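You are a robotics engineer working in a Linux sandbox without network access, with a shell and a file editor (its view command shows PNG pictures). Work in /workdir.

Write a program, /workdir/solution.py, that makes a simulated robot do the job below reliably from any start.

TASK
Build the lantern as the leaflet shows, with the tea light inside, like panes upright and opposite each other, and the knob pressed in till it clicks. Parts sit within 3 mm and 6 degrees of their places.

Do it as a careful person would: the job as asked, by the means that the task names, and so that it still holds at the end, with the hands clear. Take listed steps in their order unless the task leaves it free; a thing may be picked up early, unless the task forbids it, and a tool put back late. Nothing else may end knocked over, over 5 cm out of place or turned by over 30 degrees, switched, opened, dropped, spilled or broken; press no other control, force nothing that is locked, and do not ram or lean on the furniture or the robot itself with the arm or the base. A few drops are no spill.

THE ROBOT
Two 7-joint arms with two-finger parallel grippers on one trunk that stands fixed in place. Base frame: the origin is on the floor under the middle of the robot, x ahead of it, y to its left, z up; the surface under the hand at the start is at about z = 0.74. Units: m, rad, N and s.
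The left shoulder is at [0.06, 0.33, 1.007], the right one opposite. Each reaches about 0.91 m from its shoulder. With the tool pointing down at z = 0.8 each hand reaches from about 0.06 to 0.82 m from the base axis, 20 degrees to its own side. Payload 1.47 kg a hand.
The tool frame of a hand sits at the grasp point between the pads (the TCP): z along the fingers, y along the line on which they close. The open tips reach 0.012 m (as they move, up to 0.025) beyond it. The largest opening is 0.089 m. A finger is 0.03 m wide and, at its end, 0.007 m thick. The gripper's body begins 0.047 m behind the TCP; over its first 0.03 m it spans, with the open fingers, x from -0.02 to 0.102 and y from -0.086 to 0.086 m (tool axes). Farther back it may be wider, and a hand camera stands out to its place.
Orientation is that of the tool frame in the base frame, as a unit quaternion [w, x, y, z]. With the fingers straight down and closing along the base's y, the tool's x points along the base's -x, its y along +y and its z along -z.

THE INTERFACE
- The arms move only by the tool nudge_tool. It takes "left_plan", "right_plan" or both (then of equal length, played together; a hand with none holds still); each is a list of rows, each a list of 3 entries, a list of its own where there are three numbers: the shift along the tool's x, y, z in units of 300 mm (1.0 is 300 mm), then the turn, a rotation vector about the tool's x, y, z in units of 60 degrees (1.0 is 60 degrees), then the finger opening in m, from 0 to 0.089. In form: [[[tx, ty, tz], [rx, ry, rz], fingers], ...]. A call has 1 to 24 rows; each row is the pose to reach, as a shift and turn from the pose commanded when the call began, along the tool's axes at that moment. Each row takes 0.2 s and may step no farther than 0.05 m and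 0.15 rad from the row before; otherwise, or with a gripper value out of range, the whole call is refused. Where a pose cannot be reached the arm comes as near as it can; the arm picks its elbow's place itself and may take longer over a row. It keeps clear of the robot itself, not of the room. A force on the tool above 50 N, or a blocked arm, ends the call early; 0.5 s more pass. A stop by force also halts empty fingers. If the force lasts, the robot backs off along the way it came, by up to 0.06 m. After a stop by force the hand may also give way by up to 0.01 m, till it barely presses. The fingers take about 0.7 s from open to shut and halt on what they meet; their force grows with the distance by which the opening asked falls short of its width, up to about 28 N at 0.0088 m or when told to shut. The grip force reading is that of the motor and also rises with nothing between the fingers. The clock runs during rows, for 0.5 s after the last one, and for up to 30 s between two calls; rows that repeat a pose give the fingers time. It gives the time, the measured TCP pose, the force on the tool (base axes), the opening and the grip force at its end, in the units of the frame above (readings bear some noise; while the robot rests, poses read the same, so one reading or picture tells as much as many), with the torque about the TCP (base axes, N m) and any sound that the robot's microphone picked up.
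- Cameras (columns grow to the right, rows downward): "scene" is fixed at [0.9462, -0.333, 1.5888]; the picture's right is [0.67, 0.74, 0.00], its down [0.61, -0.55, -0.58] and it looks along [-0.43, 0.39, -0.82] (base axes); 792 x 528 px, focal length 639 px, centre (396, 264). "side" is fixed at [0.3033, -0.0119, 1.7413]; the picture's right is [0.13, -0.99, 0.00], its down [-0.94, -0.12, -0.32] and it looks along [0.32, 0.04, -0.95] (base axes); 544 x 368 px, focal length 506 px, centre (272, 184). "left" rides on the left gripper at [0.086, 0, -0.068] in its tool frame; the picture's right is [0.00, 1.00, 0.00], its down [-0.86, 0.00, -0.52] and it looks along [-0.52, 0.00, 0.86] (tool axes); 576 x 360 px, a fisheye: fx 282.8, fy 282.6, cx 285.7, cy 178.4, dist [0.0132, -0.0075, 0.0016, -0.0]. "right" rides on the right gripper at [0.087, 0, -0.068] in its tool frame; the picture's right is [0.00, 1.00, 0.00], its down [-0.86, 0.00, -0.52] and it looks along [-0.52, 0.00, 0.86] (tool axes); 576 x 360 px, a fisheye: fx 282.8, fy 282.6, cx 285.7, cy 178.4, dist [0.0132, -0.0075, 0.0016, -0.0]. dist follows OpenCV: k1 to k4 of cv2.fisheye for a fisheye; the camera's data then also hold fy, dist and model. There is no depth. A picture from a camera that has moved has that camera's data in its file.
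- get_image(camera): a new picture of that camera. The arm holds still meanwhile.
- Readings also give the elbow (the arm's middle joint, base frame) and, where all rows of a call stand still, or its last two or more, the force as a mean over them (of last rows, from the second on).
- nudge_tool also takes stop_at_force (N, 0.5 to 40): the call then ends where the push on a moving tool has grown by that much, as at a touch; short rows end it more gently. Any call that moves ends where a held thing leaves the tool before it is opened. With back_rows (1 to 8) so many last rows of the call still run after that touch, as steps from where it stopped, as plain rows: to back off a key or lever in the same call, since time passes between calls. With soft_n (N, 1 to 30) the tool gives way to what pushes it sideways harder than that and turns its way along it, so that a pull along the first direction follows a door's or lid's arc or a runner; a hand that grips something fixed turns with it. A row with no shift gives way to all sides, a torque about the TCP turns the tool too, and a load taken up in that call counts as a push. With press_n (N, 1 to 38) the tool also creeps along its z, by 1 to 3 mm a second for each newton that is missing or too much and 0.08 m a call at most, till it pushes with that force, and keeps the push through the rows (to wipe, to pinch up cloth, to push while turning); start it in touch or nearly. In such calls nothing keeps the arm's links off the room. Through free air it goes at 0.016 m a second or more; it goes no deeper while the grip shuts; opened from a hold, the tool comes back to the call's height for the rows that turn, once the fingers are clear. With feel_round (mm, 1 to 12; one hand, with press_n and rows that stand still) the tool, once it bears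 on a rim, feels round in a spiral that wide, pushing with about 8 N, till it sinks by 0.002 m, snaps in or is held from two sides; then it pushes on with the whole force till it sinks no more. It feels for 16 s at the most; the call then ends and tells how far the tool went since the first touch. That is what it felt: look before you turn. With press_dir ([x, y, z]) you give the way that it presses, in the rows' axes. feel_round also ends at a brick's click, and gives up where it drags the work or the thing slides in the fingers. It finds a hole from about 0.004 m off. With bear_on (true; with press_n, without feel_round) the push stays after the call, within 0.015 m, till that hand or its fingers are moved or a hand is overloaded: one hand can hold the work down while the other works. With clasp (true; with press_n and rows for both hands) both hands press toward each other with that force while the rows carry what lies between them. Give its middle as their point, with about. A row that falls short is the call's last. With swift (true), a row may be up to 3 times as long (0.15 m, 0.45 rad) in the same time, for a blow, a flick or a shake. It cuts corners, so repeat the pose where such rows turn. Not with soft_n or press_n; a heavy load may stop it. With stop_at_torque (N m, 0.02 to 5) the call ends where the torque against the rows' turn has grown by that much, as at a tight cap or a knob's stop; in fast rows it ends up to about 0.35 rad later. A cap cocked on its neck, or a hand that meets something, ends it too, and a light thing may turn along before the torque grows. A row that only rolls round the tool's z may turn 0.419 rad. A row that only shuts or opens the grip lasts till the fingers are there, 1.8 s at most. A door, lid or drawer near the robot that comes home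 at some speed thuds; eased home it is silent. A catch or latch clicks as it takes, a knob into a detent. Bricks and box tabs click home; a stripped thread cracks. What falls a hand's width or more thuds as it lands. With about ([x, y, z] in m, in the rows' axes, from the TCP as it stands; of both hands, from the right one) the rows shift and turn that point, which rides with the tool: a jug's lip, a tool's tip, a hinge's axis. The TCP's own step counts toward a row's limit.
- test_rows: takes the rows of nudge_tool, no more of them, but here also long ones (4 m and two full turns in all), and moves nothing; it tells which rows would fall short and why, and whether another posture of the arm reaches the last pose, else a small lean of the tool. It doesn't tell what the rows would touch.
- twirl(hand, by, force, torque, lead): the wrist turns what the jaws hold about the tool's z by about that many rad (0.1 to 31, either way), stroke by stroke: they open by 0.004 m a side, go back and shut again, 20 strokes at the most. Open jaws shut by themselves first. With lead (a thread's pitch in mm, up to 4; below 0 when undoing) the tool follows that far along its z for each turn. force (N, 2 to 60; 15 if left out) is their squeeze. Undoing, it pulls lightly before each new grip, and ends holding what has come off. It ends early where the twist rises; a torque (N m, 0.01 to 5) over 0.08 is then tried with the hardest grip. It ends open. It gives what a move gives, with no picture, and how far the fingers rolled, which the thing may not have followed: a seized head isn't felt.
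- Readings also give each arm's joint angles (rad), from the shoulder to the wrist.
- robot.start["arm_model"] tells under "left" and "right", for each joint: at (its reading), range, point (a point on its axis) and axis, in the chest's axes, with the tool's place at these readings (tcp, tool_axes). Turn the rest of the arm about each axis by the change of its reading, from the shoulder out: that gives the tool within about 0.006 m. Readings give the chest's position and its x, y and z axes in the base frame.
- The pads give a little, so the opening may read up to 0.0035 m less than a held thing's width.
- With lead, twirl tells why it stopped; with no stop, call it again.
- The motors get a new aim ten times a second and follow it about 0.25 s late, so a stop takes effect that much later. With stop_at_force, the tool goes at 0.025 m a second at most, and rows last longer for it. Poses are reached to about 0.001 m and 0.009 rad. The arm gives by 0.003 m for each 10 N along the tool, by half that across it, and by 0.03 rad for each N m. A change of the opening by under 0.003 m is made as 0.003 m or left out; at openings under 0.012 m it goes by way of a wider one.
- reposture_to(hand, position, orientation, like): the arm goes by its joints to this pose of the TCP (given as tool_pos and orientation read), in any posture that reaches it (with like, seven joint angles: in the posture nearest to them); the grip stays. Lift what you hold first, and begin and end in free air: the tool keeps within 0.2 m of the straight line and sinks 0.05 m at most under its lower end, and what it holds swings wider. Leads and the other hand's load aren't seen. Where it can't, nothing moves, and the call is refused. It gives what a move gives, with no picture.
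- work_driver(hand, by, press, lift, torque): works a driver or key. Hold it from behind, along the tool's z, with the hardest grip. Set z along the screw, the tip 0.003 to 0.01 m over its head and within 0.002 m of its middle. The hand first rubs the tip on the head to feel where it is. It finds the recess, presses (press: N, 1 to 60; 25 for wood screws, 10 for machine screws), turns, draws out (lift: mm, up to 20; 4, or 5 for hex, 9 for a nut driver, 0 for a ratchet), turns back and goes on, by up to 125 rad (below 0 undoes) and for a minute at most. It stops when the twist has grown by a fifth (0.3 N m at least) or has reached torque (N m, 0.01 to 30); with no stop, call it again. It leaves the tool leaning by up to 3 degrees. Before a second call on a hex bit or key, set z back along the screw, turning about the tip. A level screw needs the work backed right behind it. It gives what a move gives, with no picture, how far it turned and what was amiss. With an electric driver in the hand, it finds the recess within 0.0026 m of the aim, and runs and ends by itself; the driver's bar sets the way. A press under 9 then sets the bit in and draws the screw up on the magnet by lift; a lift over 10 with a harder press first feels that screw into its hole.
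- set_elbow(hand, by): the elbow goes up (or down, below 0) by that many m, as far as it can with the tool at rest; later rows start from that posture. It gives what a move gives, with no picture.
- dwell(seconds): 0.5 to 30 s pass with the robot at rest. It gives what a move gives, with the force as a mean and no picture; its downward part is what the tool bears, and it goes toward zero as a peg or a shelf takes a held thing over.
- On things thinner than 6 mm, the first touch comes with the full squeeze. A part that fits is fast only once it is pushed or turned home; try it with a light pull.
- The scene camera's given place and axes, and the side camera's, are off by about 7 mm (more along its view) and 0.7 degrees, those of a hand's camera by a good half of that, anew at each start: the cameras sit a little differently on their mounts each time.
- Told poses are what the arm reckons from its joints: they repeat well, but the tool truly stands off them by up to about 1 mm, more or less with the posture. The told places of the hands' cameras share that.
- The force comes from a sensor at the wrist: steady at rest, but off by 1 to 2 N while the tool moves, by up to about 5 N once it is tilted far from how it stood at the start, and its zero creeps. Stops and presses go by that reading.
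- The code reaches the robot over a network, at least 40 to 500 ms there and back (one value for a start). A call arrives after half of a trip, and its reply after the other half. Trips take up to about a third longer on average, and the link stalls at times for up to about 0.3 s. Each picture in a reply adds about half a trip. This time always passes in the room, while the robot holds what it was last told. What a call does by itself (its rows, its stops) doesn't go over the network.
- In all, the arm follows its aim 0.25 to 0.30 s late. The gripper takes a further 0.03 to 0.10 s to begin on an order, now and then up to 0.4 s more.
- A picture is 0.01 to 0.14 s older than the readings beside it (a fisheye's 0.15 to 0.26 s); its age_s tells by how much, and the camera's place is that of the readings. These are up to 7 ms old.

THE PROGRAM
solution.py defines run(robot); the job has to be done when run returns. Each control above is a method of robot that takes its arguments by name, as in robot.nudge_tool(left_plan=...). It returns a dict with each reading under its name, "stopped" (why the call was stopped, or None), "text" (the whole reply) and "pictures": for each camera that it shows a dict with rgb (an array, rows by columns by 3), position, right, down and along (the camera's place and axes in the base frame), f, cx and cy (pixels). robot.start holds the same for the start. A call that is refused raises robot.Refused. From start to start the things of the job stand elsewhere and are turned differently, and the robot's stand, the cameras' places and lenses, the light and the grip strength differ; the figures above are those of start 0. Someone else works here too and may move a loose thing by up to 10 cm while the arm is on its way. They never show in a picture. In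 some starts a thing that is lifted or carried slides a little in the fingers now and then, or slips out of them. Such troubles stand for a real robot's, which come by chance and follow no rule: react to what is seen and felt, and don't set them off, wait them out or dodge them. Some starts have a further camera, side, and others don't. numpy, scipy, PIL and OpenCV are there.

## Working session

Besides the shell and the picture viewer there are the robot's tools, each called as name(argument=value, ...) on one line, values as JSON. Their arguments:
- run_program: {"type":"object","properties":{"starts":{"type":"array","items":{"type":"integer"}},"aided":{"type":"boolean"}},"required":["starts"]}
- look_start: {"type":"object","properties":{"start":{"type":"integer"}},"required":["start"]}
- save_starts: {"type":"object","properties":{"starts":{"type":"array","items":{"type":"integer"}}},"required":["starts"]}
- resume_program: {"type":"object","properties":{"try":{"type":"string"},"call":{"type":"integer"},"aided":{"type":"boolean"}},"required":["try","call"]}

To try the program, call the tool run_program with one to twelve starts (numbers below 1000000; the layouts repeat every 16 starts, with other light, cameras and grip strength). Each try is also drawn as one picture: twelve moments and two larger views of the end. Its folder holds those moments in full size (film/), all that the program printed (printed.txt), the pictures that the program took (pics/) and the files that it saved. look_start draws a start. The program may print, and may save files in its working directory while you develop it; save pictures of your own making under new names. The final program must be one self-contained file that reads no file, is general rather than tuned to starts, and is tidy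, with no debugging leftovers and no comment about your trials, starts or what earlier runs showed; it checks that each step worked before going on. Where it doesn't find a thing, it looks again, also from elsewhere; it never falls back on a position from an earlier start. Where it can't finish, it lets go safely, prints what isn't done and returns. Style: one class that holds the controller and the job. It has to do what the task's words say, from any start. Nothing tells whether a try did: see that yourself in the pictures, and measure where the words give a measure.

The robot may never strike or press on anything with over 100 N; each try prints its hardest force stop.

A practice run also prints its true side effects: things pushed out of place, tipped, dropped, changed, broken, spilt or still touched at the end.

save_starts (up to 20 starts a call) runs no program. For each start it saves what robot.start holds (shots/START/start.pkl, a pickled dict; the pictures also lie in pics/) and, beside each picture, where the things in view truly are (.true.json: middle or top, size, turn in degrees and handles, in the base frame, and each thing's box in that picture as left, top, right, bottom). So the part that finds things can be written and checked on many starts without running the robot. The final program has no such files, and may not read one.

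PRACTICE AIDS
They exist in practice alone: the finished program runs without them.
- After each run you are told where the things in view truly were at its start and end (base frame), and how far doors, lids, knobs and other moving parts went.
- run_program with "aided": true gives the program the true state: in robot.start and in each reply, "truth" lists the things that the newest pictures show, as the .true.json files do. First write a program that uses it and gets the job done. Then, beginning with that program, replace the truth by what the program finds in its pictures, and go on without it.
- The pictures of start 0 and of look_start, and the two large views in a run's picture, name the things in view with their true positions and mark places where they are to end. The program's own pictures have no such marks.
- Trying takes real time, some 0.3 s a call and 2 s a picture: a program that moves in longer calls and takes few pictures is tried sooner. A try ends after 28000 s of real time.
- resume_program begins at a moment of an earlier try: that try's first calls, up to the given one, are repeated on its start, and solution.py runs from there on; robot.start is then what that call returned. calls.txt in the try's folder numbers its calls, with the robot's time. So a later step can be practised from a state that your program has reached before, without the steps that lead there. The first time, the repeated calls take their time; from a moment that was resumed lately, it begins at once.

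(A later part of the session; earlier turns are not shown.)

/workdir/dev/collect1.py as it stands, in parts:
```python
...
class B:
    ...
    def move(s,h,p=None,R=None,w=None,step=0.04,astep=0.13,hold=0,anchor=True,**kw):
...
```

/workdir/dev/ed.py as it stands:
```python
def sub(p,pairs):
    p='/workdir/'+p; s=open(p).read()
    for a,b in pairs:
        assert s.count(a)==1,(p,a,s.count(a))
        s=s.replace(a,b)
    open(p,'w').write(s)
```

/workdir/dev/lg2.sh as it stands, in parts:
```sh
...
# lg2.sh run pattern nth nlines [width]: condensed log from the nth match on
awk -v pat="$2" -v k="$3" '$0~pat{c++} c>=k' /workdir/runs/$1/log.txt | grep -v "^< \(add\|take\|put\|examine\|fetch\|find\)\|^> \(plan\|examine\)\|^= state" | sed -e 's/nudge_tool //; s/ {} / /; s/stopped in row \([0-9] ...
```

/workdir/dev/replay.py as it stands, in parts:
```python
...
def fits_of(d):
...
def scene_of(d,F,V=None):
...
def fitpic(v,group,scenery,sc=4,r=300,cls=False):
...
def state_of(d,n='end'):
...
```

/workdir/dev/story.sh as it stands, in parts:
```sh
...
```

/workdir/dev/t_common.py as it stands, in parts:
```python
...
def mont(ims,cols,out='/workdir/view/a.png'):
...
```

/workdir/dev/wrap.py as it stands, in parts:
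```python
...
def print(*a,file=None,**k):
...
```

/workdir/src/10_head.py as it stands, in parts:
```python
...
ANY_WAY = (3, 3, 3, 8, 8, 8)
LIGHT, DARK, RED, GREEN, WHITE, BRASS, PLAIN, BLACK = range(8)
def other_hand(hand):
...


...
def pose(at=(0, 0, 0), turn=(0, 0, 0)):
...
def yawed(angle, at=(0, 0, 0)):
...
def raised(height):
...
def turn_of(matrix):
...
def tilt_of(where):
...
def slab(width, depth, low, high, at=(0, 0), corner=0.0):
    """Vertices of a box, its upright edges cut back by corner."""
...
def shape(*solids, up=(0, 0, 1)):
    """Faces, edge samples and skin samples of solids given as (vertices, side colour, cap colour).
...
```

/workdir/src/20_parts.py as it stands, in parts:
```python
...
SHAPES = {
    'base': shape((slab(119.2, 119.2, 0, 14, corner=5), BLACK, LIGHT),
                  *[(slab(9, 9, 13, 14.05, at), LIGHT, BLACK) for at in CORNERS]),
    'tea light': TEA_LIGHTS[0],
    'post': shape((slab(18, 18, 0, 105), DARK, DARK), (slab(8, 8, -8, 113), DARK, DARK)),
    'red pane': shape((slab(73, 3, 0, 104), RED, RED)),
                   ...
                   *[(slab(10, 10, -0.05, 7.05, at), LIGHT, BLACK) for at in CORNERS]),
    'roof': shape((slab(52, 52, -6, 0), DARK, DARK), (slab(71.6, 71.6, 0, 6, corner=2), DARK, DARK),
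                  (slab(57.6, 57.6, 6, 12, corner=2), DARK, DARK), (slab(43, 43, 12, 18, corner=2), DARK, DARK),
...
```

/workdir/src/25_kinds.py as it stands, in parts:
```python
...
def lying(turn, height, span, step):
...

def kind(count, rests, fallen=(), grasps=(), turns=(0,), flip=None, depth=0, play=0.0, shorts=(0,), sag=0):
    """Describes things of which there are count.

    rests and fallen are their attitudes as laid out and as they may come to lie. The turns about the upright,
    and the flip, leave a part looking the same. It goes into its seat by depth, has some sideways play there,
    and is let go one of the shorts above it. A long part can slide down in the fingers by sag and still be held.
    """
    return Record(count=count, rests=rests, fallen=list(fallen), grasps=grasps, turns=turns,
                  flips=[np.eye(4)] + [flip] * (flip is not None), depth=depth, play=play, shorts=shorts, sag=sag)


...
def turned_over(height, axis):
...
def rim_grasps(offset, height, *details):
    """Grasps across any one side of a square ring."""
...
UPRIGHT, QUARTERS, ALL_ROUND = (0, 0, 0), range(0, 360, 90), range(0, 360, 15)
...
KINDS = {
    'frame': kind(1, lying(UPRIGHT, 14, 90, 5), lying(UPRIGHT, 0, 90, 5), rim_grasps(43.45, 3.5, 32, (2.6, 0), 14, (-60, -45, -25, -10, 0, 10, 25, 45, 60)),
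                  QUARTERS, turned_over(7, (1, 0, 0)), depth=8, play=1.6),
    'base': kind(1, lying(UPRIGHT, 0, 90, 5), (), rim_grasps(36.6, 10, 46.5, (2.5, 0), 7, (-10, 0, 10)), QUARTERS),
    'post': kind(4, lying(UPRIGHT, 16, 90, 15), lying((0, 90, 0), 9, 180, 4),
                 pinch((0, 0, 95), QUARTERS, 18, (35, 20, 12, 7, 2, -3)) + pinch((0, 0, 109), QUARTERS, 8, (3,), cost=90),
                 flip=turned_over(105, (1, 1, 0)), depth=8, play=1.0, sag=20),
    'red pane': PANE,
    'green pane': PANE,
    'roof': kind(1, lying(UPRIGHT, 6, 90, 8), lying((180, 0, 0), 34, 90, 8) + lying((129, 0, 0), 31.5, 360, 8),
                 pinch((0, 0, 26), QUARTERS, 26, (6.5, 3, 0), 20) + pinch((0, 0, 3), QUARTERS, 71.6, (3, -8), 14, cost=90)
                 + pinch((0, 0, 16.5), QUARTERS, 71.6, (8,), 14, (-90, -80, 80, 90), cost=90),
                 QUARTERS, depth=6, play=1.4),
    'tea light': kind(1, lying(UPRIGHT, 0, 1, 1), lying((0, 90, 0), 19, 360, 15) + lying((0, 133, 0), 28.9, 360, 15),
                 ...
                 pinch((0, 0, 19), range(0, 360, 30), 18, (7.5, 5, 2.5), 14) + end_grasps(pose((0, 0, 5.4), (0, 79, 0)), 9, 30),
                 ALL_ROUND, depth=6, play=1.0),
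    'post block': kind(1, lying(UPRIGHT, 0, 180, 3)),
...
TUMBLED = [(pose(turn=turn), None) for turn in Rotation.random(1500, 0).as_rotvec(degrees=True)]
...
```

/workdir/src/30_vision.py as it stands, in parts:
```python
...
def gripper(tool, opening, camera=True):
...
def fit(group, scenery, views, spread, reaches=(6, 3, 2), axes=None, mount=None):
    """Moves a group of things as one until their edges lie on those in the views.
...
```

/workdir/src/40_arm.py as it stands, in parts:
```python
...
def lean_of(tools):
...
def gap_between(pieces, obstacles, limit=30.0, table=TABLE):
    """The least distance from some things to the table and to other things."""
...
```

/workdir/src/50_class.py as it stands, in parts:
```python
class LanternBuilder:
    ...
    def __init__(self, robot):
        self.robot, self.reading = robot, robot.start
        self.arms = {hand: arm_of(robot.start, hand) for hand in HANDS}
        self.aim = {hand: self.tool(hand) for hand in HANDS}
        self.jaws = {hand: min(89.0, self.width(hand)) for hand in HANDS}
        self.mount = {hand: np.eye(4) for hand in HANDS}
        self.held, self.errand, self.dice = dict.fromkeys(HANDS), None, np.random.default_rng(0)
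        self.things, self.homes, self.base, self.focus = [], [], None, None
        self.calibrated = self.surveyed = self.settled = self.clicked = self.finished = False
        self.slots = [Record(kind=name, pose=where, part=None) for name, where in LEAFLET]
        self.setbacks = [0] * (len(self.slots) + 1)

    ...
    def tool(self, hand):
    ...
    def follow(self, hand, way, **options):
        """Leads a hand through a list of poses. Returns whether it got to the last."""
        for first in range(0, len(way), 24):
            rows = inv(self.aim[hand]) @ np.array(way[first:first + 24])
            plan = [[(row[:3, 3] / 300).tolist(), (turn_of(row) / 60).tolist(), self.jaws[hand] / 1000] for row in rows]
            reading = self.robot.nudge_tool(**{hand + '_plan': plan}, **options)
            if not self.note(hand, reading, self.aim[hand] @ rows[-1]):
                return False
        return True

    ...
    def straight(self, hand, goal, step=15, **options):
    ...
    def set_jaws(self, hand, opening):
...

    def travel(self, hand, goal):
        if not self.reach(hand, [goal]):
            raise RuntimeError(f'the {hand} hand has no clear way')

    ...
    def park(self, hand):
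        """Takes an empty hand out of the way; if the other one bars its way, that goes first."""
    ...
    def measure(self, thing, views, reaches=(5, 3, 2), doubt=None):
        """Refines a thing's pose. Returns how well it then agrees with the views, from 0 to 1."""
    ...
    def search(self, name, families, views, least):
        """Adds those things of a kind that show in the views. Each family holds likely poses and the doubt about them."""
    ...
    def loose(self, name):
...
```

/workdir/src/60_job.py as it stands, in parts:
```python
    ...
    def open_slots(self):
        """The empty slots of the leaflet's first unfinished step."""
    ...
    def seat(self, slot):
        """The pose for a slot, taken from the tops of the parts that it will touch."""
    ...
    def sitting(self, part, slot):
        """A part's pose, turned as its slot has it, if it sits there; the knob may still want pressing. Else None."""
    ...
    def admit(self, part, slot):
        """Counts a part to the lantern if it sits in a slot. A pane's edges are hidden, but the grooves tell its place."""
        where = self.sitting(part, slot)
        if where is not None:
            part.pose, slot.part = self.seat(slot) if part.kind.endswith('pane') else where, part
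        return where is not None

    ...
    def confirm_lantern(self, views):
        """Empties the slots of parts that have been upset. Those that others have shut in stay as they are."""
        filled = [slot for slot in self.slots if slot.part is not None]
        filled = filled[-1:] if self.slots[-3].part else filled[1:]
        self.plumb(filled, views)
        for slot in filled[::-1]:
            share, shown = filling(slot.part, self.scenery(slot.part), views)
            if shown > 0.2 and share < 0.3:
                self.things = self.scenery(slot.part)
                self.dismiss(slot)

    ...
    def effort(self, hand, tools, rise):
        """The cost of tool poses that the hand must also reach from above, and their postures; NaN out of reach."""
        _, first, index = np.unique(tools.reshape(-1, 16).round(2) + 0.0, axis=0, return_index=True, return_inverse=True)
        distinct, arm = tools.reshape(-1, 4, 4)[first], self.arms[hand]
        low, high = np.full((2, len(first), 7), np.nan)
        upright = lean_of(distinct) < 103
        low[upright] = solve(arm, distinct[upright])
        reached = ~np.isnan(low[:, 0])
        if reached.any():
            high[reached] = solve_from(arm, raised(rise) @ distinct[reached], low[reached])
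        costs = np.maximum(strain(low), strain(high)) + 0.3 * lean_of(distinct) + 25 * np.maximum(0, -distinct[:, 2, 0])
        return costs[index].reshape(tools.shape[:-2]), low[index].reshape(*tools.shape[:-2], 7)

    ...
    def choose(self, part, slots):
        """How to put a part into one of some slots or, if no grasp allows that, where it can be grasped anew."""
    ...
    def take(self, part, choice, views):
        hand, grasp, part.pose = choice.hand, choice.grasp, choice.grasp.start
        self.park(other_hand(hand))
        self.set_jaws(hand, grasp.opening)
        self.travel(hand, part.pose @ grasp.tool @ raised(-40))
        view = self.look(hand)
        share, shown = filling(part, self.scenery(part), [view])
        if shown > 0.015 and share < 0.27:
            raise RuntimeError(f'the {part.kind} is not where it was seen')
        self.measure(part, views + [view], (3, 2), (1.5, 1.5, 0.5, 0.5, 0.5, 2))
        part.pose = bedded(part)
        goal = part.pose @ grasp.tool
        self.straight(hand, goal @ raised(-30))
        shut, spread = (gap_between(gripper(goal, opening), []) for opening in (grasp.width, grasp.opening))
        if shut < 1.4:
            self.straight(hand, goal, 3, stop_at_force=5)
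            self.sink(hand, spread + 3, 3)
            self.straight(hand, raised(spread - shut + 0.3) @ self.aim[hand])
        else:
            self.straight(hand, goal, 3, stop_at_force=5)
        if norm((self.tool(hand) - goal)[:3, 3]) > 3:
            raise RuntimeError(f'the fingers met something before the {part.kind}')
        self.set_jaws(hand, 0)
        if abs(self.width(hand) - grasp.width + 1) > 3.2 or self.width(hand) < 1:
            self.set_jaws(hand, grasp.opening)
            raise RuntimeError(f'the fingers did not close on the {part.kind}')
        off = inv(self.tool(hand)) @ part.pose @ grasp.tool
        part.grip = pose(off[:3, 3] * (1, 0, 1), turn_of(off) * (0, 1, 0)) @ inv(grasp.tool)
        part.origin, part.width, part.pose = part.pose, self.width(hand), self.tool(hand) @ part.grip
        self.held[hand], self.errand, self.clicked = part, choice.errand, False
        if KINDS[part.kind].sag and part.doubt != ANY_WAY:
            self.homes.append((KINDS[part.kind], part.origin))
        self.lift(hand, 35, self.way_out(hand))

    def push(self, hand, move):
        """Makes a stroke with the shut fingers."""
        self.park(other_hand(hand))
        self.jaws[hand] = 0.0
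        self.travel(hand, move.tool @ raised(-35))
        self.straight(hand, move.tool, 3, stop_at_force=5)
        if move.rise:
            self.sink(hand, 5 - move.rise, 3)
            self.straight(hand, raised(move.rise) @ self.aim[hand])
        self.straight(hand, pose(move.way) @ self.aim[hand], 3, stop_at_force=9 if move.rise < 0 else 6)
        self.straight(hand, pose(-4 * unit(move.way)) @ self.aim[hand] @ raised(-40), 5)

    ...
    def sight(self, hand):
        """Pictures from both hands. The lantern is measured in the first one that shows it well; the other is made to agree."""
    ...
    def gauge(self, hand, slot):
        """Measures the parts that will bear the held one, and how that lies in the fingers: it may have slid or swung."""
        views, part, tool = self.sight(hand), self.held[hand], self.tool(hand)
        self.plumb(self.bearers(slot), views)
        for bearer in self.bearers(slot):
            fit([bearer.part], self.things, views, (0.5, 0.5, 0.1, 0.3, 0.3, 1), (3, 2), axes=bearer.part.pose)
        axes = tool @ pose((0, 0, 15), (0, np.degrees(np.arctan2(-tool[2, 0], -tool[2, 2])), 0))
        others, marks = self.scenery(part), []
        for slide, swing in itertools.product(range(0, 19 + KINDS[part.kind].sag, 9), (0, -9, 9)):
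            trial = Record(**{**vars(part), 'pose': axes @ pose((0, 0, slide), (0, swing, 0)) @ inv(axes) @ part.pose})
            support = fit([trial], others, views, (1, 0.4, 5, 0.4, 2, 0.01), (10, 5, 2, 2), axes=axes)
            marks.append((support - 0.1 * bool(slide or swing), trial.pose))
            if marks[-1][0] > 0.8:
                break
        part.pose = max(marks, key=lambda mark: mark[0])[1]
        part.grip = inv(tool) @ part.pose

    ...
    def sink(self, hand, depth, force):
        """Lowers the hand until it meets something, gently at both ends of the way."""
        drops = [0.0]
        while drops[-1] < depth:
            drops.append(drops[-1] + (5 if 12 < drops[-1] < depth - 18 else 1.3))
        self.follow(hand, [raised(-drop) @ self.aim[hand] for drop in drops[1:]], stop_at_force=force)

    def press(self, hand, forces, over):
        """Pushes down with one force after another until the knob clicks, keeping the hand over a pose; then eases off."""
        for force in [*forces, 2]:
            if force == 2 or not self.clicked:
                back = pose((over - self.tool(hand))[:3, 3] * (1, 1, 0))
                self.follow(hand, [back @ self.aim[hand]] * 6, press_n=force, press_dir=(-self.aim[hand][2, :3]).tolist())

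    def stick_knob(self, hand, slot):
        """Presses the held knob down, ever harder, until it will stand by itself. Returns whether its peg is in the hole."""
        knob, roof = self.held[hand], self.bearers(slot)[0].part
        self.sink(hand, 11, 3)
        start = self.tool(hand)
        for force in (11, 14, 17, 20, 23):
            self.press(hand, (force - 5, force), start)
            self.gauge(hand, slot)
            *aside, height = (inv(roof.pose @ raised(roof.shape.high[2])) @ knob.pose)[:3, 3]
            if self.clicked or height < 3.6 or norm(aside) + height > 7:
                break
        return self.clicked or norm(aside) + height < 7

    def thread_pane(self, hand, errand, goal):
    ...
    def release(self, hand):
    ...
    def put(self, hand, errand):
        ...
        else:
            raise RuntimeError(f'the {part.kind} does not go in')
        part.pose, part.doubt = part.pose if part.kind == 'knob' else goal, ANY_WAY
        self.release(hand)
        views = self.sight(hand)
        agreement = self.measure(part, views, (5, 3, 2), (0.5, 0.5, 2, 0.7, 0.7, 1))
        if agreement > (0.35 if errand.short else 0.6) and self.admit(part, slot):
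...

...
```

View /workdir/view/a.png

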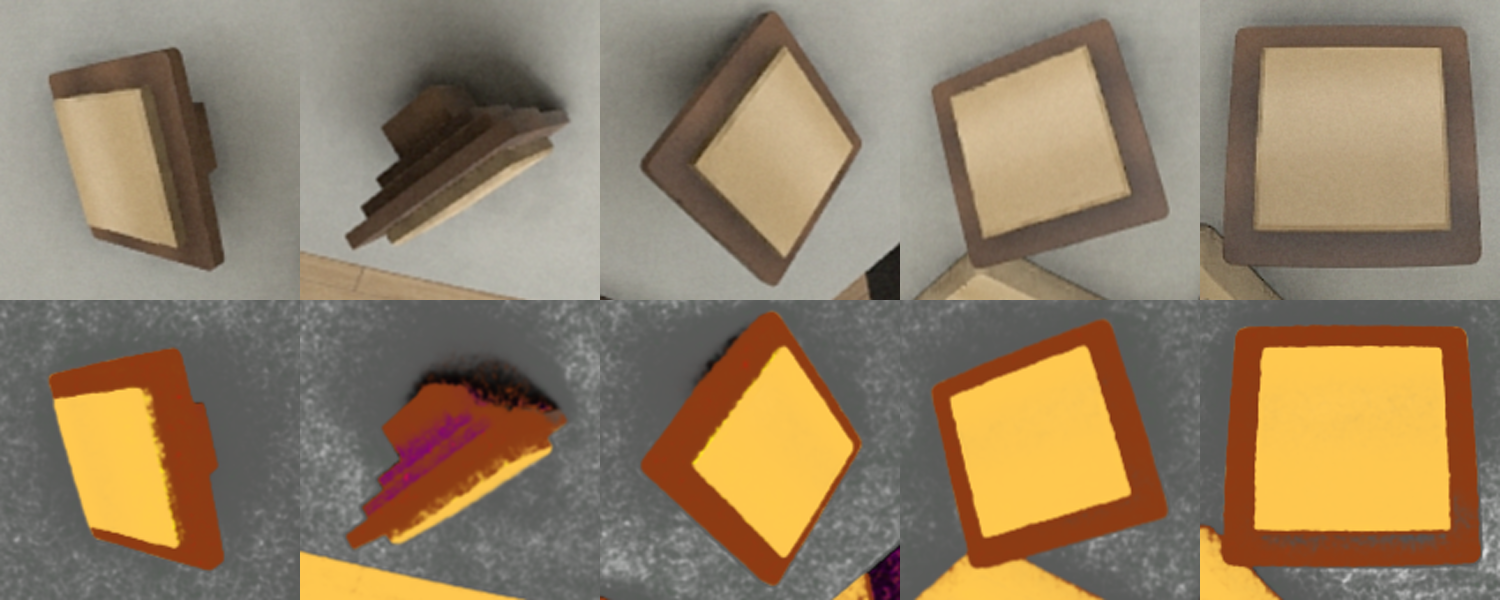

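```bash
cd /workdir/dev; cat > e.py <<'E'
from ed import sub
sub('src/20_parts.py',[("'roof': shape((slab(52, 52, -6, 0), DARK, DARK)","'roof': shape((slab(52, 52, -6, 0), DARK, LIGHT)")])
sub('src/25_kinds.py',[
("""    'roof': kind(1, lying(UPRIGHT, 6, 90, 8), lying((180, 0, 0), 34, 90, 8) + lying((129, 0, 0), 31.5, 360, 8),
""","""    # A roof on its back is turned over in stages: let go on its edge at 55 degrees, it tips upright.
    'roof': kind(1, lying(UPRIGHT, 6, 90, 8),
                 lying((180, 0, 0), 34, 90, 8) + lying((129, 0, 0), 31.5, 360, 8) + lying((55, 0, 0), 29.4, 360, 8),
"""),
])
sub('src/50_class.py',[
("""    def travel(self, hand, goal):
        if not""","""    def travel(self, hand, goal):
        self.park(other_hand(hand))
        if not"""),
])
sub('src/60_job.py',[
('''        """Counts a part to the lantern if it sits in a slot. A pane's edges are hidden, but the grooves tell its place."""
        where = self.sitting(part, slot)
        if where is not None:
            part.pose, slot.part = self.seat(slot) if part.kind.endswith('pane') else where, part
''','''        """Counts a part to the lantern if it sits in a slot, and no farther off its seat than the fit allows."""
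        where = self.sitting(part, slot)
        if where is not None:
            off, freedom = inv(self.seat(slot)) @ where, KINDS[part.kind].freedom
            state = np.clip(np.r_[off[:3, 3], turn_of(off)], -freedom, freedom)
            part.pose, slot.part = self.seat(slot) @ pose(state[:3], state[3:]), part
'''),
("""            if shown > 0.2 and share < 0.3:
                self.things""","""            if shown > 0.2 and share < 0.3 and self.measure(Record(**vars(slot.part)), views, (2, 2), [0.3] * 6) < 0.15:
                self.things"""),
("""        self.park(other_hand(hand))
        self.set_jaws(hand, grasp.opening)
""","""        self.set_jaws(hand, grasp.opening)
"""),
("""        shut, spread = (gap_between(gripper(goal, opening), []) for opening in (grasp.width, grasp.opening))
        if shut < 1.4:
            self.straight(hand, goal, 3, stop_at_force=5)
            self.sink(hand, spread + 3, 3)
            self.straight(hand, raised(spread - shut + 0.3) @ self.aim[hand])
        else:
            self.straight(hand, goal, 3, stop_at_force=5)
        if norm((self.tool(hand) - goal)[:3, 3]) > 3:
            raise RuntimeError(f'the fingers met something before the {part.kind}')
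        self.set_jaws(hand, 0)
""","""        self.straight(hand, goal, 3, stop_at_force=5)
        if norm((self.tool(hand) - goal)[:3, 3]) > 3:
            raise RuntimeError(f'the fingers met something before the {part.kind}')
        if gap_between(gripper(goal, grasp.width), []) < 1.4 and not self.reading['stopped']:
            self.sink(hand, 6, 3)
        self.set_jaws(hand, max(0, grasp.width - 13))
"""),
("""        self.held[hand], self.errand, self.clicked = part, choice.errand, False
""","""        self.held[hand], self.jaws[hand], self.errand, self.clicked = part, 0.0, choice.errand, False
"""),
("""        self.park(other_hand(hand))
        self.jaws[hand] = 0.0
        self.travel(hand, move.tool""","""        self.jaws[hand] = 0.0
        self.travel(hand, move.tool"""),
("""        self.park(other_hand(hand))
        self.jaws[hand] = 0.0
        self.travel(hand, tools[k])""","""        self.jaws[hand] = 0.0
        self.travel(hand, tools[k])"""),
("""            fit([bearer.part], self.things, views, (0.5, 0.5, 0.1, 0.3, 0.3, 1), (3, 2), axes=bearer.part.pose)
""","""            doubt = np.minimum((0.5, 0.5, 0.1, 0.3, 0.3, 1), KINDS[bearer.kind].freedom + 0.002)
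            fit([bearer.part], self.things, views, doubt, (3, 2), axes=bearer.part.pose)
"""),
("""        part.pose, part.doubt = part.pose if part.kind == 'knob' else goal, ANY_WAY
        self.release(hand)
        views = self.sight(hand)
""","""        place = inv(self.base.pose) @ (part.pose if part.kind == 'knob' else goal)
        part.pose, part.doubt = self.base.pose @ place, ANY_WAY
        self.release(hand)
        views = self.sight(hand)
        part.pose = self.base.pose @ place
"""),
])
sub('src/25_kinds.py',[
("depth=0, play=0.0, shorts=(0,), sag=0):","depth=0, play=0.0, freedom=(0,) * 6, shorts=(0,), sag=0):"),
("""and the flip, leave a part looking the same. It goes into its seat by depth, has some sideways play there,
    and is let go one of the shorts above it. A long part can slide down in the fingers by sag and still be held.
""","""and the flip, leave a part looking the same. It goes into its seat by depth, may miss that sideways by play,
    is let go one of the shorts above it, and is then free to shift and turn a little. A long part can slide down
    in the fingers by sag and still be held.
"""),
("""    return Record(count=count, rests=rests, fallen=list(fallen), grasps=grasps, turns=turns,
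                  flips=[np.eye(4)] + [flip] * (flip is not None), depth=depth, play=play, shorts=shorts, sag=sag)""",
"""    return Record(count=count, rests=rests, fallen=list(fallen), grasps=grasps, turns=turns, depth=depth, play=play,
                  flips=[np.eye(4)] + [flip] * (flip is not None), freedom=np.array(freedom), shorts=shorts, sag=sag)"""),
("""    'frame': kind(1, lying(UPRIGHT, 14, 90, 5), lying(UPRIGHT, 0, 90, 5), rim_grasps(43.45, 3.5, 32, (2.6, 0), 14, (-60, -45, -25, -10, 0, 10, 25, 45, 60)),
                  QUARTERS, turned_over(7, (1, 0, 0)), depth=8, play=1.6),""",
"""    'frame': kind(1, lying(UPRIGHT, 14, 90, 5), lying(UPRIGHT, 0, 90, 5),
                  rim_grasps(43.45, 3.5, 32, (2.6, 0), 14, (-60, -45, -25, -10, 0, 10, 25, 45, 60)),
                  QUARTERS, turned_over(7, (1, 0, 0)), depth=8, play=1.6, freedom=(2, 2, 0, 0, 0, 2)),"""),
("depth=8, play=1.0, sag=20),","depth=8, play=1.0, freedom=(1.5, 1.5, 0, 9, 9, 9), sag=20),"),
("QUARTERS, depth=6, play=1.4),","QUARTERS, depth=6, play=1.4, freedom=(2, 2, 0, 0, 0, 4)),"),
("ALL_ROUND, depth=6, play=1.0),","ALL_ROUND, depth=6, play=1.0, freedom=(3, 3, 16, 16, 16, 0)),"),
])
E
python e.py; cat > e2.py <<'E'
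from replay import *
print('tumbled0',tilt_of(TUMBLED[0][0]),set(SHAPES['roof'].tints))
b=state_of('028_start92',[int(f.split('_')[-1][:-4]) for f in sorted(glob.glob('/workdir/runs/028_start92/state_5*.pkl'))][0])
roof=b.loose('roof')[0]; print(tilt_of(roof.pose))
t=time.time(); c=b.choose(roof,b.open_slots()); print(time.time()-t,c.hand,c.cost,c.grasp.width,tilt_of(c.errand.goal),lean_of(c.grasp.start@c.grasp.tool),lean_of(c.errand.goal@c.grasp.tool))
for tilt,h in((180,34),(129,31.5)):
  for yaw in (0,100,200,290):
    roof.pose=yawed(yaw,(470,-250,740+h))@pose(turn=(tilt,0,0))
    t=time.time(); c=b.choose(roof,b.open_slots()); print(tilt,yaw,round(time.time()-t),c and (c.hand,round(c.cost),c.grasp.width,round(tilt_of(c.errand.goal)),round(lean_of(c.grasp.start@c.grasp.tool)),round(lean_of(c.errand.goal@c.grasp.tool))))
E
OMP_NUM_THREADS=1 python e2.py
```

```text
tumbled0 72.982926303241 {np.int64(0), np.int64(1), np.int64(7)}
128.93406246300302
13.330077409744263 right 258.9934279671792 71.6 55.000000000000014 58.9340704204082 15.000000000000018
180 0 11 ('right', 1217, 71.6, 129, 0, 51)
180 100 11 ('right', 1205, 71.6, 129, 50, 1)
180 200 10 ('left', 1225, 71.6, 129, 0, 51)
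180 290 11 ('right', 1208, 71.6, 129, 50, 1)
129 0 12 ('right', 156, 71.6, 55, 59, 15)
129 100 13 ('right', 153, 71.6, 55, 9, 65)
129 200 13 ('right', 1210, 71.6, 129, 11, 11)
129 290 13 ('right', 148, 71.6, 55, 59, 15)
```

```bash
cd /workdir/dev; sed -i 's/lying((55, 0, 0), 29.4, 360, 8)/lying((63, 0, 0), 32, 360, 8)/; s/on its edge at 55 degrees/on its edge at 63 degrees/' ../src/25_kinds.py; cat > e2.py <<'E'
import re,glob,numpy as np
np.set_printoptions(precision=1,suppress=True)
for f in sorted(glob.glob('/workdir/runs/0[12]*/log.txt')):
    L=open(f).read().split('\n'); out=[]; inside=False; roof=None; best=None
    def flush():
        global best
        if best is not None and roof is not None:
            d=best[1]-roof[0]; e=best[2]-roof[1]; out.append(f"{force}N h{d[2]-34:.1f}({d[2]-34-e[2]:.0f}) a{np.hypot(*d[:2]):.1f}")
        best=None
    for l in L:
        if l.startswith("> insert") and 'knob' in l: inside=True; force=0; best=None
        if not inside: continue
        if l.startswith('< insert'): flush(); out.append(l.split()[-1][0]+' |'); inside=False
        m=re.search(r"'press_n': (\d+)",l)
        if m:
            flush()
            if int(m.group(1))>2: force=int(m.group(1))
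            if 'snap' in l: out.append('SNAP')
        m=re.search(r"fit (roof|knob) v=\d q=([\d.]+) at \[(.*?)\].*ERR \[(.*?)\]",l)
        if m:
            p=np.array(m.group(3).split(),float); e=np.array(m.group(4).split(),float); q=float(m.group(2))
            if m.group(1)=='roof': roof=(p,e)
            else:
                q-=0.1*(best is not None)
                if best is None or q>best[0]: best=(q,p,e)
    if out: print(f.split('/')[-2][:3],f.split('start')[-1][:2],' '.join(out)[:200])
E
python e2.py
```

```text
028 83 11N h5.7(5) a0.4 14N h3.1(3) a1.8 2 |
028 91 11N h6.4(5) a0.9 14N h5.1(4) a1.0 17N h5.0(3) a1.9 3 | 11N h5.0(3) a1.7 14N h5.6(3) a1.8 2 | 11N h5.8(3) a0.7 1 | 11N h9.0(3) a1.7 1 | 11N h9.1(3) a2.8 1 | 11N h10.2(4) a1.0 1 | 11N h9.7(4) a0.8 1 | 1
```

```bash
cd /workdir/dev; sed -i "s/if l.startswith(\"> insert\") and 'knob' in l/if l.startswith(\"> put\") and 'knob' in l/; s/if l.startswith('< insert'): flush(); out.append(l.split()\[-1\]\[0\]+' |'); inside=False/if l.startswith(('< put','Setback')): flush(); inside=False/" e2.py; python e2.py | cut -c1-150
```

```text
017 48 0N h2.9(-1) a0.7
021 63 0N h26.9(27) a1.2 11N h5.1(6) a1.5 11N h6.3(6) a1.5 11N h6.2(5) a0.9 11N h6.1(5) a0.6
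022 64 0N h22.9(23) a1.3 11N h5.2(5) a0.2
022 65 0N h26.4(26) a0.8 11N h5.1(5) a0.2
022 66 0N h26.9(26) a2.1 11N h3.8(5) a1.7
022 67 0N h22.0(22) a0.2 11N h2.7(3) a1.0
022 68 0N h26.3(26) a1.3 11N h3.7(4) a0.7
022 69 0N h23.9(23) a0.8 11N h2.0(5) a0.5 0N h21.9(23) a0.4 11N h3.3(5) a1.9 0N h21.5(23) a0.4 11N h4.5(5) a0.4
022 70 0N h26.7(27) a0.5 11N h3.6(3) a0.8
022 71 0N h26.6(27) a1.2 11N h3.3(4) a0.6
023 63 0N h25.9(26) a4.9 11N h4.6(5) a0.7 14N h4.6(5) a0.8 17N h3.4(3) a0.2
023 64 0N h29.4(29) a1.2 11N h5.3(5) a1.0 14N h5.1(4) a1.8 17N h3.7(3) a0.4
023 65 0N h26.9(27) a1.5 11N h5.3(5) a0.9 14N h3.9(5) a0.2 17N h3.9(5) a0.5 20N h2.8(4) a1.8 0N h25.0(4) a1.5 11N h6.0(-2) a0.8 11N h4.3(4) a0.9 14N h
023 66 0N h26.5(26) a0.1 11N h4.6(5) a0.1 14N h4.0(3) a0.6 17N h3.9(3) a0.8
023 69 0N h25.7(26) a0.5 11N h3.9(5) a1.1 14N h4.1(5) a0.8 17N h3.3(4) a1.1
024 73 0N h27.8(27) a0.5 11N h4.6(4) a0.6 14N h4.1(3) a0.5 17N h3.4(3) a0.1
024 74 0N h26.6(26) a0.6 11N h3.5(4) a0.6
024 75 0N h26.1(25) a0.8 11N h4.4(3) a0.7 SNAP 14N h0.6(0) a0.8
024 76 0N h29.6(28) a2.3 11N h7.6(0) a1.4 11N h7.3(1) a2.6 11N h7.4(1) a1.0 11N h8.5(0) a0.9 11N h8.1(1) a1.1 11N h8.1(1) a0.5 11N h8.3(0) a1.3 11N h8
024 77 0N h28.8(28) a0.4 11N h4.6(5) a1.6 14N h3.9(5) a2.5 17N h2.4(3) a3.0
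024 79 0N h26.1(26) a2.3 11N h4.6(5) a2.0 14N h3.8(5) a2.1 17N h2.9(4) a3.6
028 83 0N h28.2(27) a0.2 11N h5.7(5) a0.4 14N h3.5(2) a1.2
028 91 0N h29.4(28) a2.0 11N h6.4(5) a0.9 14N h5.1(4) a1.0 17N h5.2(-4) a1.0 11N h5.0(3) a1.7 14N h5.5(-5) a0.9 11N h5.8(-5) a0.8 11N h8.6(-2) a1.9 11
```

```bash
cd /workdir; bash dev/story.sh 024_start76 | tail -c 500; awk '/^> put .*knob/{c++} c>=1' runs/024_start76/log.txt | sed -e 's/nudge_tool //; s/ {} / /; s/  */ /g; s/\[ /[/g; s/ \]/]/g; s/moved.*ERR/ERR/; s/, .press_dir[^]]*\]//; s/ t=[0-9.]*//; s/.stop_at_force.: /saf/' | awk '/ pic /{printf "%s ",$1; next} /fit knob/{if(k++>1)next} !/fit knob/{k=0} 1' | cut -c1-130 | head -24
```

```text
2,0); 230:placed red pane 0.62 [ 0.1 -0.1 -0.3]; 237:green pane(R23,3,180,22,0,0); 255:placed green pane 0.56 [-0.5  1.6 -0.3]; 260:green pane(R23,3,180,22,0,0); 278:placed green pane 0.72 [0.6 0.2 1.3]; 283:frame(L1,32,270,0,0,0); 300:placed frame 0.75 [-1.1 -0.8  0.8]; 305:roof(R1,26,0,0,0,0); 313:roof slipped.; 328:roof(R4,26,0,0,0,0); 345:placed roof 0.89 [-0.9 -0.7 -0.5]; 350:knob(R52,18,195,0,1,80); 481:knob does not go in.; 534:placed knob 0.68 [-1.3 -0.8  4.4]; 553:The lantern is built.
> put ['right', 'knob']
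#362 right n=24 p=[459.6 -48.4 977.9] w=17.9 F=[-5.7, 2.5, 2.9] 
#363 right n=5 p=[459.9 -47.6 948.2] w=17.9 F=[-5.9, 2.3, 3.1] 
#364 left n=20 p=[549.5 9.5 1083.8] w=89.0 F=[-0.4, -0.3, 0.0] 
#365 #366  fit base+ v=1 q=0.36 at [461.07 -60.95 738.63] ERR [0.09 4.06 -1.35] yaw 1.0 tilt 0.1/0
 fit base+ v=1 q=0.60 at [461.13 -65.86 738.64] ERR [0.14 -0.83 -1.34] yaw 0.4 tilt 0.3/0
 fit roof v=2 q=0.71 at [461.9 -62. 864.2] ERR [-0.16 2.87 -1.78] yaw -0.3 tilt 0.6/0
 fit knob v=2 q=0.26 at [461.94 -64.27 927.79] ERR [-0. 0.53 -0.22] yaw 4.2 tilt 1.3/1
 fit knob v=2 q=0.25 at [462.47 -67.42 928.8] ERR [0.31 -1.35 0.74] yaw 4.1 tilt 6.9/1
#367 right n=6 p=[460.1 -45.1 927.8] w=17.9 F=[-5.8, 2.4, 3.6] 
#368 right n=4 p=[459.8 -45.1 928.2] w=17.9 F=[-5.8, 2.4, 3.3] 
#369 right n=9 {saf3} p=[459.8 -45.4 925.7] w=17.9 F=[-6.1, 2.5, 3.6] stopped in row 4 (right hand): the force on the tool changed
#370 right n=6 {'press_n': 6} p=[459.8 -45.3 925.7] w=17.9 F=[-6.1, 2.6, 6.5] 
#371 right n=6 {'press_n': 11} p=[459.6 -45.2 924.9] w=17.9 F=[-6.8, 2.7, 10.4] 
#372 right n=6 {'press_n': 2} p=[459.7 -45. 926.7] w=17.9 F=[-5.7, 2.5, 2.9] 
#373 #374  fit base+ v=1 q=0.24 at [460.65 -60.48 740.26] ERR [-1.34 4.52 0.28] yaw -2.5 tilt 0.0/0
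 fit base+ v=1 q=0.58 at [461.14 -65.95 737.85] ERR [-0.85 -0.93 -2.12] yaw 0.4 tilt 0.2/0
 fit roof v=2 q=0.65 at [462.08 -62.65 866.15] ERR [-0.11 2.38 -0.82] yaw -1.4 tilt 0.8/0
 fit knob v=2 q=0.07 at [461.43 -63. 907.76] ERR [-0.51 1.05 0.76] yaw 4.8 tilt 0.4/5
 fit knob v=2 q=0.07 at [461.78 -65.46 907.86] ERR [-0.35 -0.02 0.74] yaw 4.7 tilt 9.3/5
knob 11 [-0.4 0.] 7.6
#375 right n=2 p=[459.5 -45.2 932.2] w=17.9 F=[-6.1, 2.5, 2.6] 
#376 #377  fit base+ v=1 q=0.23 at [460.6 -61.74 738.98] ERR [-1.39 3.26 -0.99] yaw -0.0 tilt 0.0/0
 fit base+ v=1 q=0.51 at [461.18 -66. 737.84] ERR [-0.81 -0.97 -2.14] yaw 0.3 tilt 0.2/0
```

```bash
cd /workdir/dev; cat exp_mini.py; cat > e2.py <<'E'
from replay import *
d='/workdir/runs/024_start76'
F=[f for f in fits_of(d) if f['n']==374 and f['kinds']==['knob']][0]
g,s,vs=scene_of(d,F)
for t,p in zip(g,F['after']): t.pose=p
roof=[t for t in s if t.kind=='roof']; s=[t for t in s if t.kind!='roof']
mont([fitpic(v,g+roof,s,sc,220,c) for v,sc in zip(vs,(3,5)) for c in (0,1)],4)
E
python e2.py
```

```text
LEAFLET[:]=[('frame', raised(14)), ('roof', raised(21)), ('knob', raised(55))]
LanternBuilder.confirm_lantern=lambda self,views:None
LanternBuilder.check=lambda self:setattr(self,'finished',True)
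```

View /workdir/view/a.png

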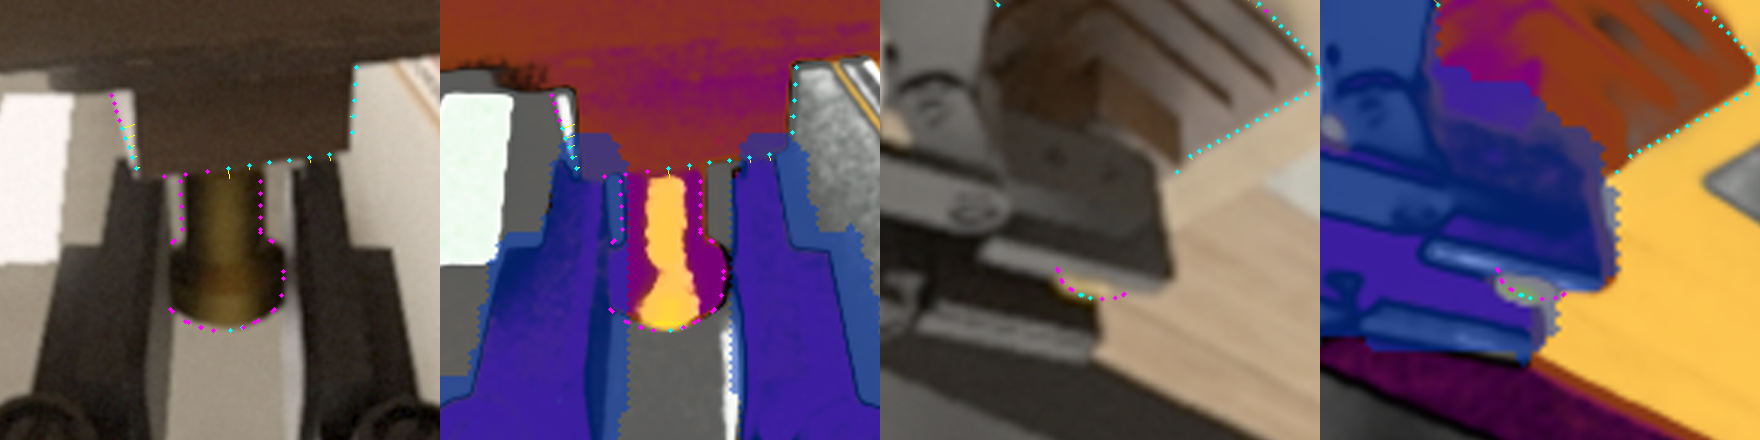

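```bash
cd /workdir/dev; cat > e.py <<'E'
from ed import sub
sub('src/60_job.py',[
("0.3 * lean_of(distinct) + 25 * np.maximum(0, -distinct[:, 2, 0])","0.3 * lean_of(distinct) + 70 * np.maximum(0, -distinct[:, 2, 0]) ** 2"),
('''        """Lowers the hand until it meets something, gently at both ends of the way."""
        drops = [0.0]
''','''        """Lowers the hand until it meets something, gently at both ends of the way."""
        drops, self.tare = [0.0], self.reading[hand + '_wrist_force'][2]
'''),
("""                self.follow(hand, [back @ self.aim[hand]] * 6, press_n=force, press_dir=(-self.aim[hand][2, :3]).tolist())
""","""                self.follow(hand, [back @ self.aim[hand]] * 6, press_n=float(np.clip(force + self.tare, 1, 38)),
                            press_dir=(-self.aim[hand][2, :3]).tolist())
"""),
('''        """Presses the held knob down, ever harder, until it will stand by itself. Returns whether its peg is in the hole."""
''','''        """Presses the held knob down, ever harder, until it will stand by itself. Returns whether its peg is in the hole.

        The peg's depth is judged both from the top of the roof and from where the knob was at the first touch.
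        """
'''),
("""        start = self.tool(hand)
        for force in (11, 14, 17, 20, 23):""","""        start, touch = self.tool(hand), knob.pose[2, 3]
        for force in (11, 14, 17, 20, 23, 26):"""),
("""            if self.clicked or height < 3.6 or norm(aside) + height > 7:
                break
        return self.clicked or norm(aside) + height < 7
""","""            depth = (KINDS['knob'].depth - height + 1 + touch - knob.pose[2, 3]) / 2
            if self.clicked or depth > 2.4 or norm(aside) > 4.5:
                break
        return self.clicked or (depth > 1.2 and norm(aside) < 4.5)
"""),
])
sub('src/50_class.py',[("self.things, self.homes, self.base, self.focus = [], [], None, None","self.things, self.homes, self.base, self.focus, self.tare = [], [], None, None, 0.0")])
E
python e.py; cd ..; ./build.sh dev/exp_drill.py
```

```text
(no output)
```

```bash
cd /workdir; grep -n "tare\|freedom\|lying((63" src/*.py | cut -c1-170; tail -3 solution.py; ls runs | tail -3
```

```text
src/25_kinds.py:17:def kind(count, rests, fallen=(), grasps=(), turns=(0,), flip=None, depth=0, play=0.0, freedom=(0,) * 6, shorts=(0,), sag=0):
src/25_kinds.py:26:                  flips=[np.eye(4)] + [flip] * (flip is not None), freedom=np.array(freedom), shorts=shorts, sag=sag)
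src/25_kinds.py:60:                  QUARTERS, turned_over(7, (1, 0, 0)), depth=8, play=1.6, freedom=(2, 2, 0, 0, 0, 2)),
src/25_kinds.py:64:                 flip=turned_over(105, (1, 1, 0)), depth=8, play=1.0, freedom=(1.5, 1.5, 0, 9, 9, 9), sag=20),
src/25_kinds.py:69:                 lying((180, 0, 0), 34, 90, 8) + lying((129, 0, 0), 31.5, 360, 8) + lying((63, 0, 0), 32, 360, 8),
src/25_kinds.py:72:                 QUARTERS, depth=6, play=1.4, freedom=(2, 2, 0, 0, 0, 4)),
src/25_kinds.py:77:                 ALL_ROUND, depth=6, play=1.0, freedom=(3, 3, 16, 16, 16, 0)),
src/50_class.py:11:        self.things, self.homes, self.base, self.focus, self.tare = [], [], None, None, 0.0
src/60_job.py:43:            off, freedom = inv(self.seat(slot)) @ where, KINDS[part.kind].freedom
src/60_job.py:44:            state = np.clip(np.r_[off[:3, 3], turn_of(off)], -freedom, freedom)
src/60_job.py:399:            doubt = np.minimum((0.5, 0.5, 0.1, 0.3, 0.3, 1), KINDS[bearer.kind].freedom + 0.002)
src/60_job.py:425:        drops, self.tare = [0.0], self.reading[hand + '_wrist_force'][2]
src/60_job.py:435:                self.follow(hand, [back @ self.aim[hand]] * 6, press_n=float(np.clip(force + self.tare, 1, 38)),
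        print('CRASH',repr(e),[f'{f.name}:{f.lineno}' for f in _tb.extract_tb(e.__traceback__) if f.name not in('g','run')])
    finally:
        if _B: _pk.dump({k_:v for k_,v in vars(_B[-1]).items() if k_!='robot'},open('state_end.pkl','wb'))
028_start84
028_start91
028_start92
```

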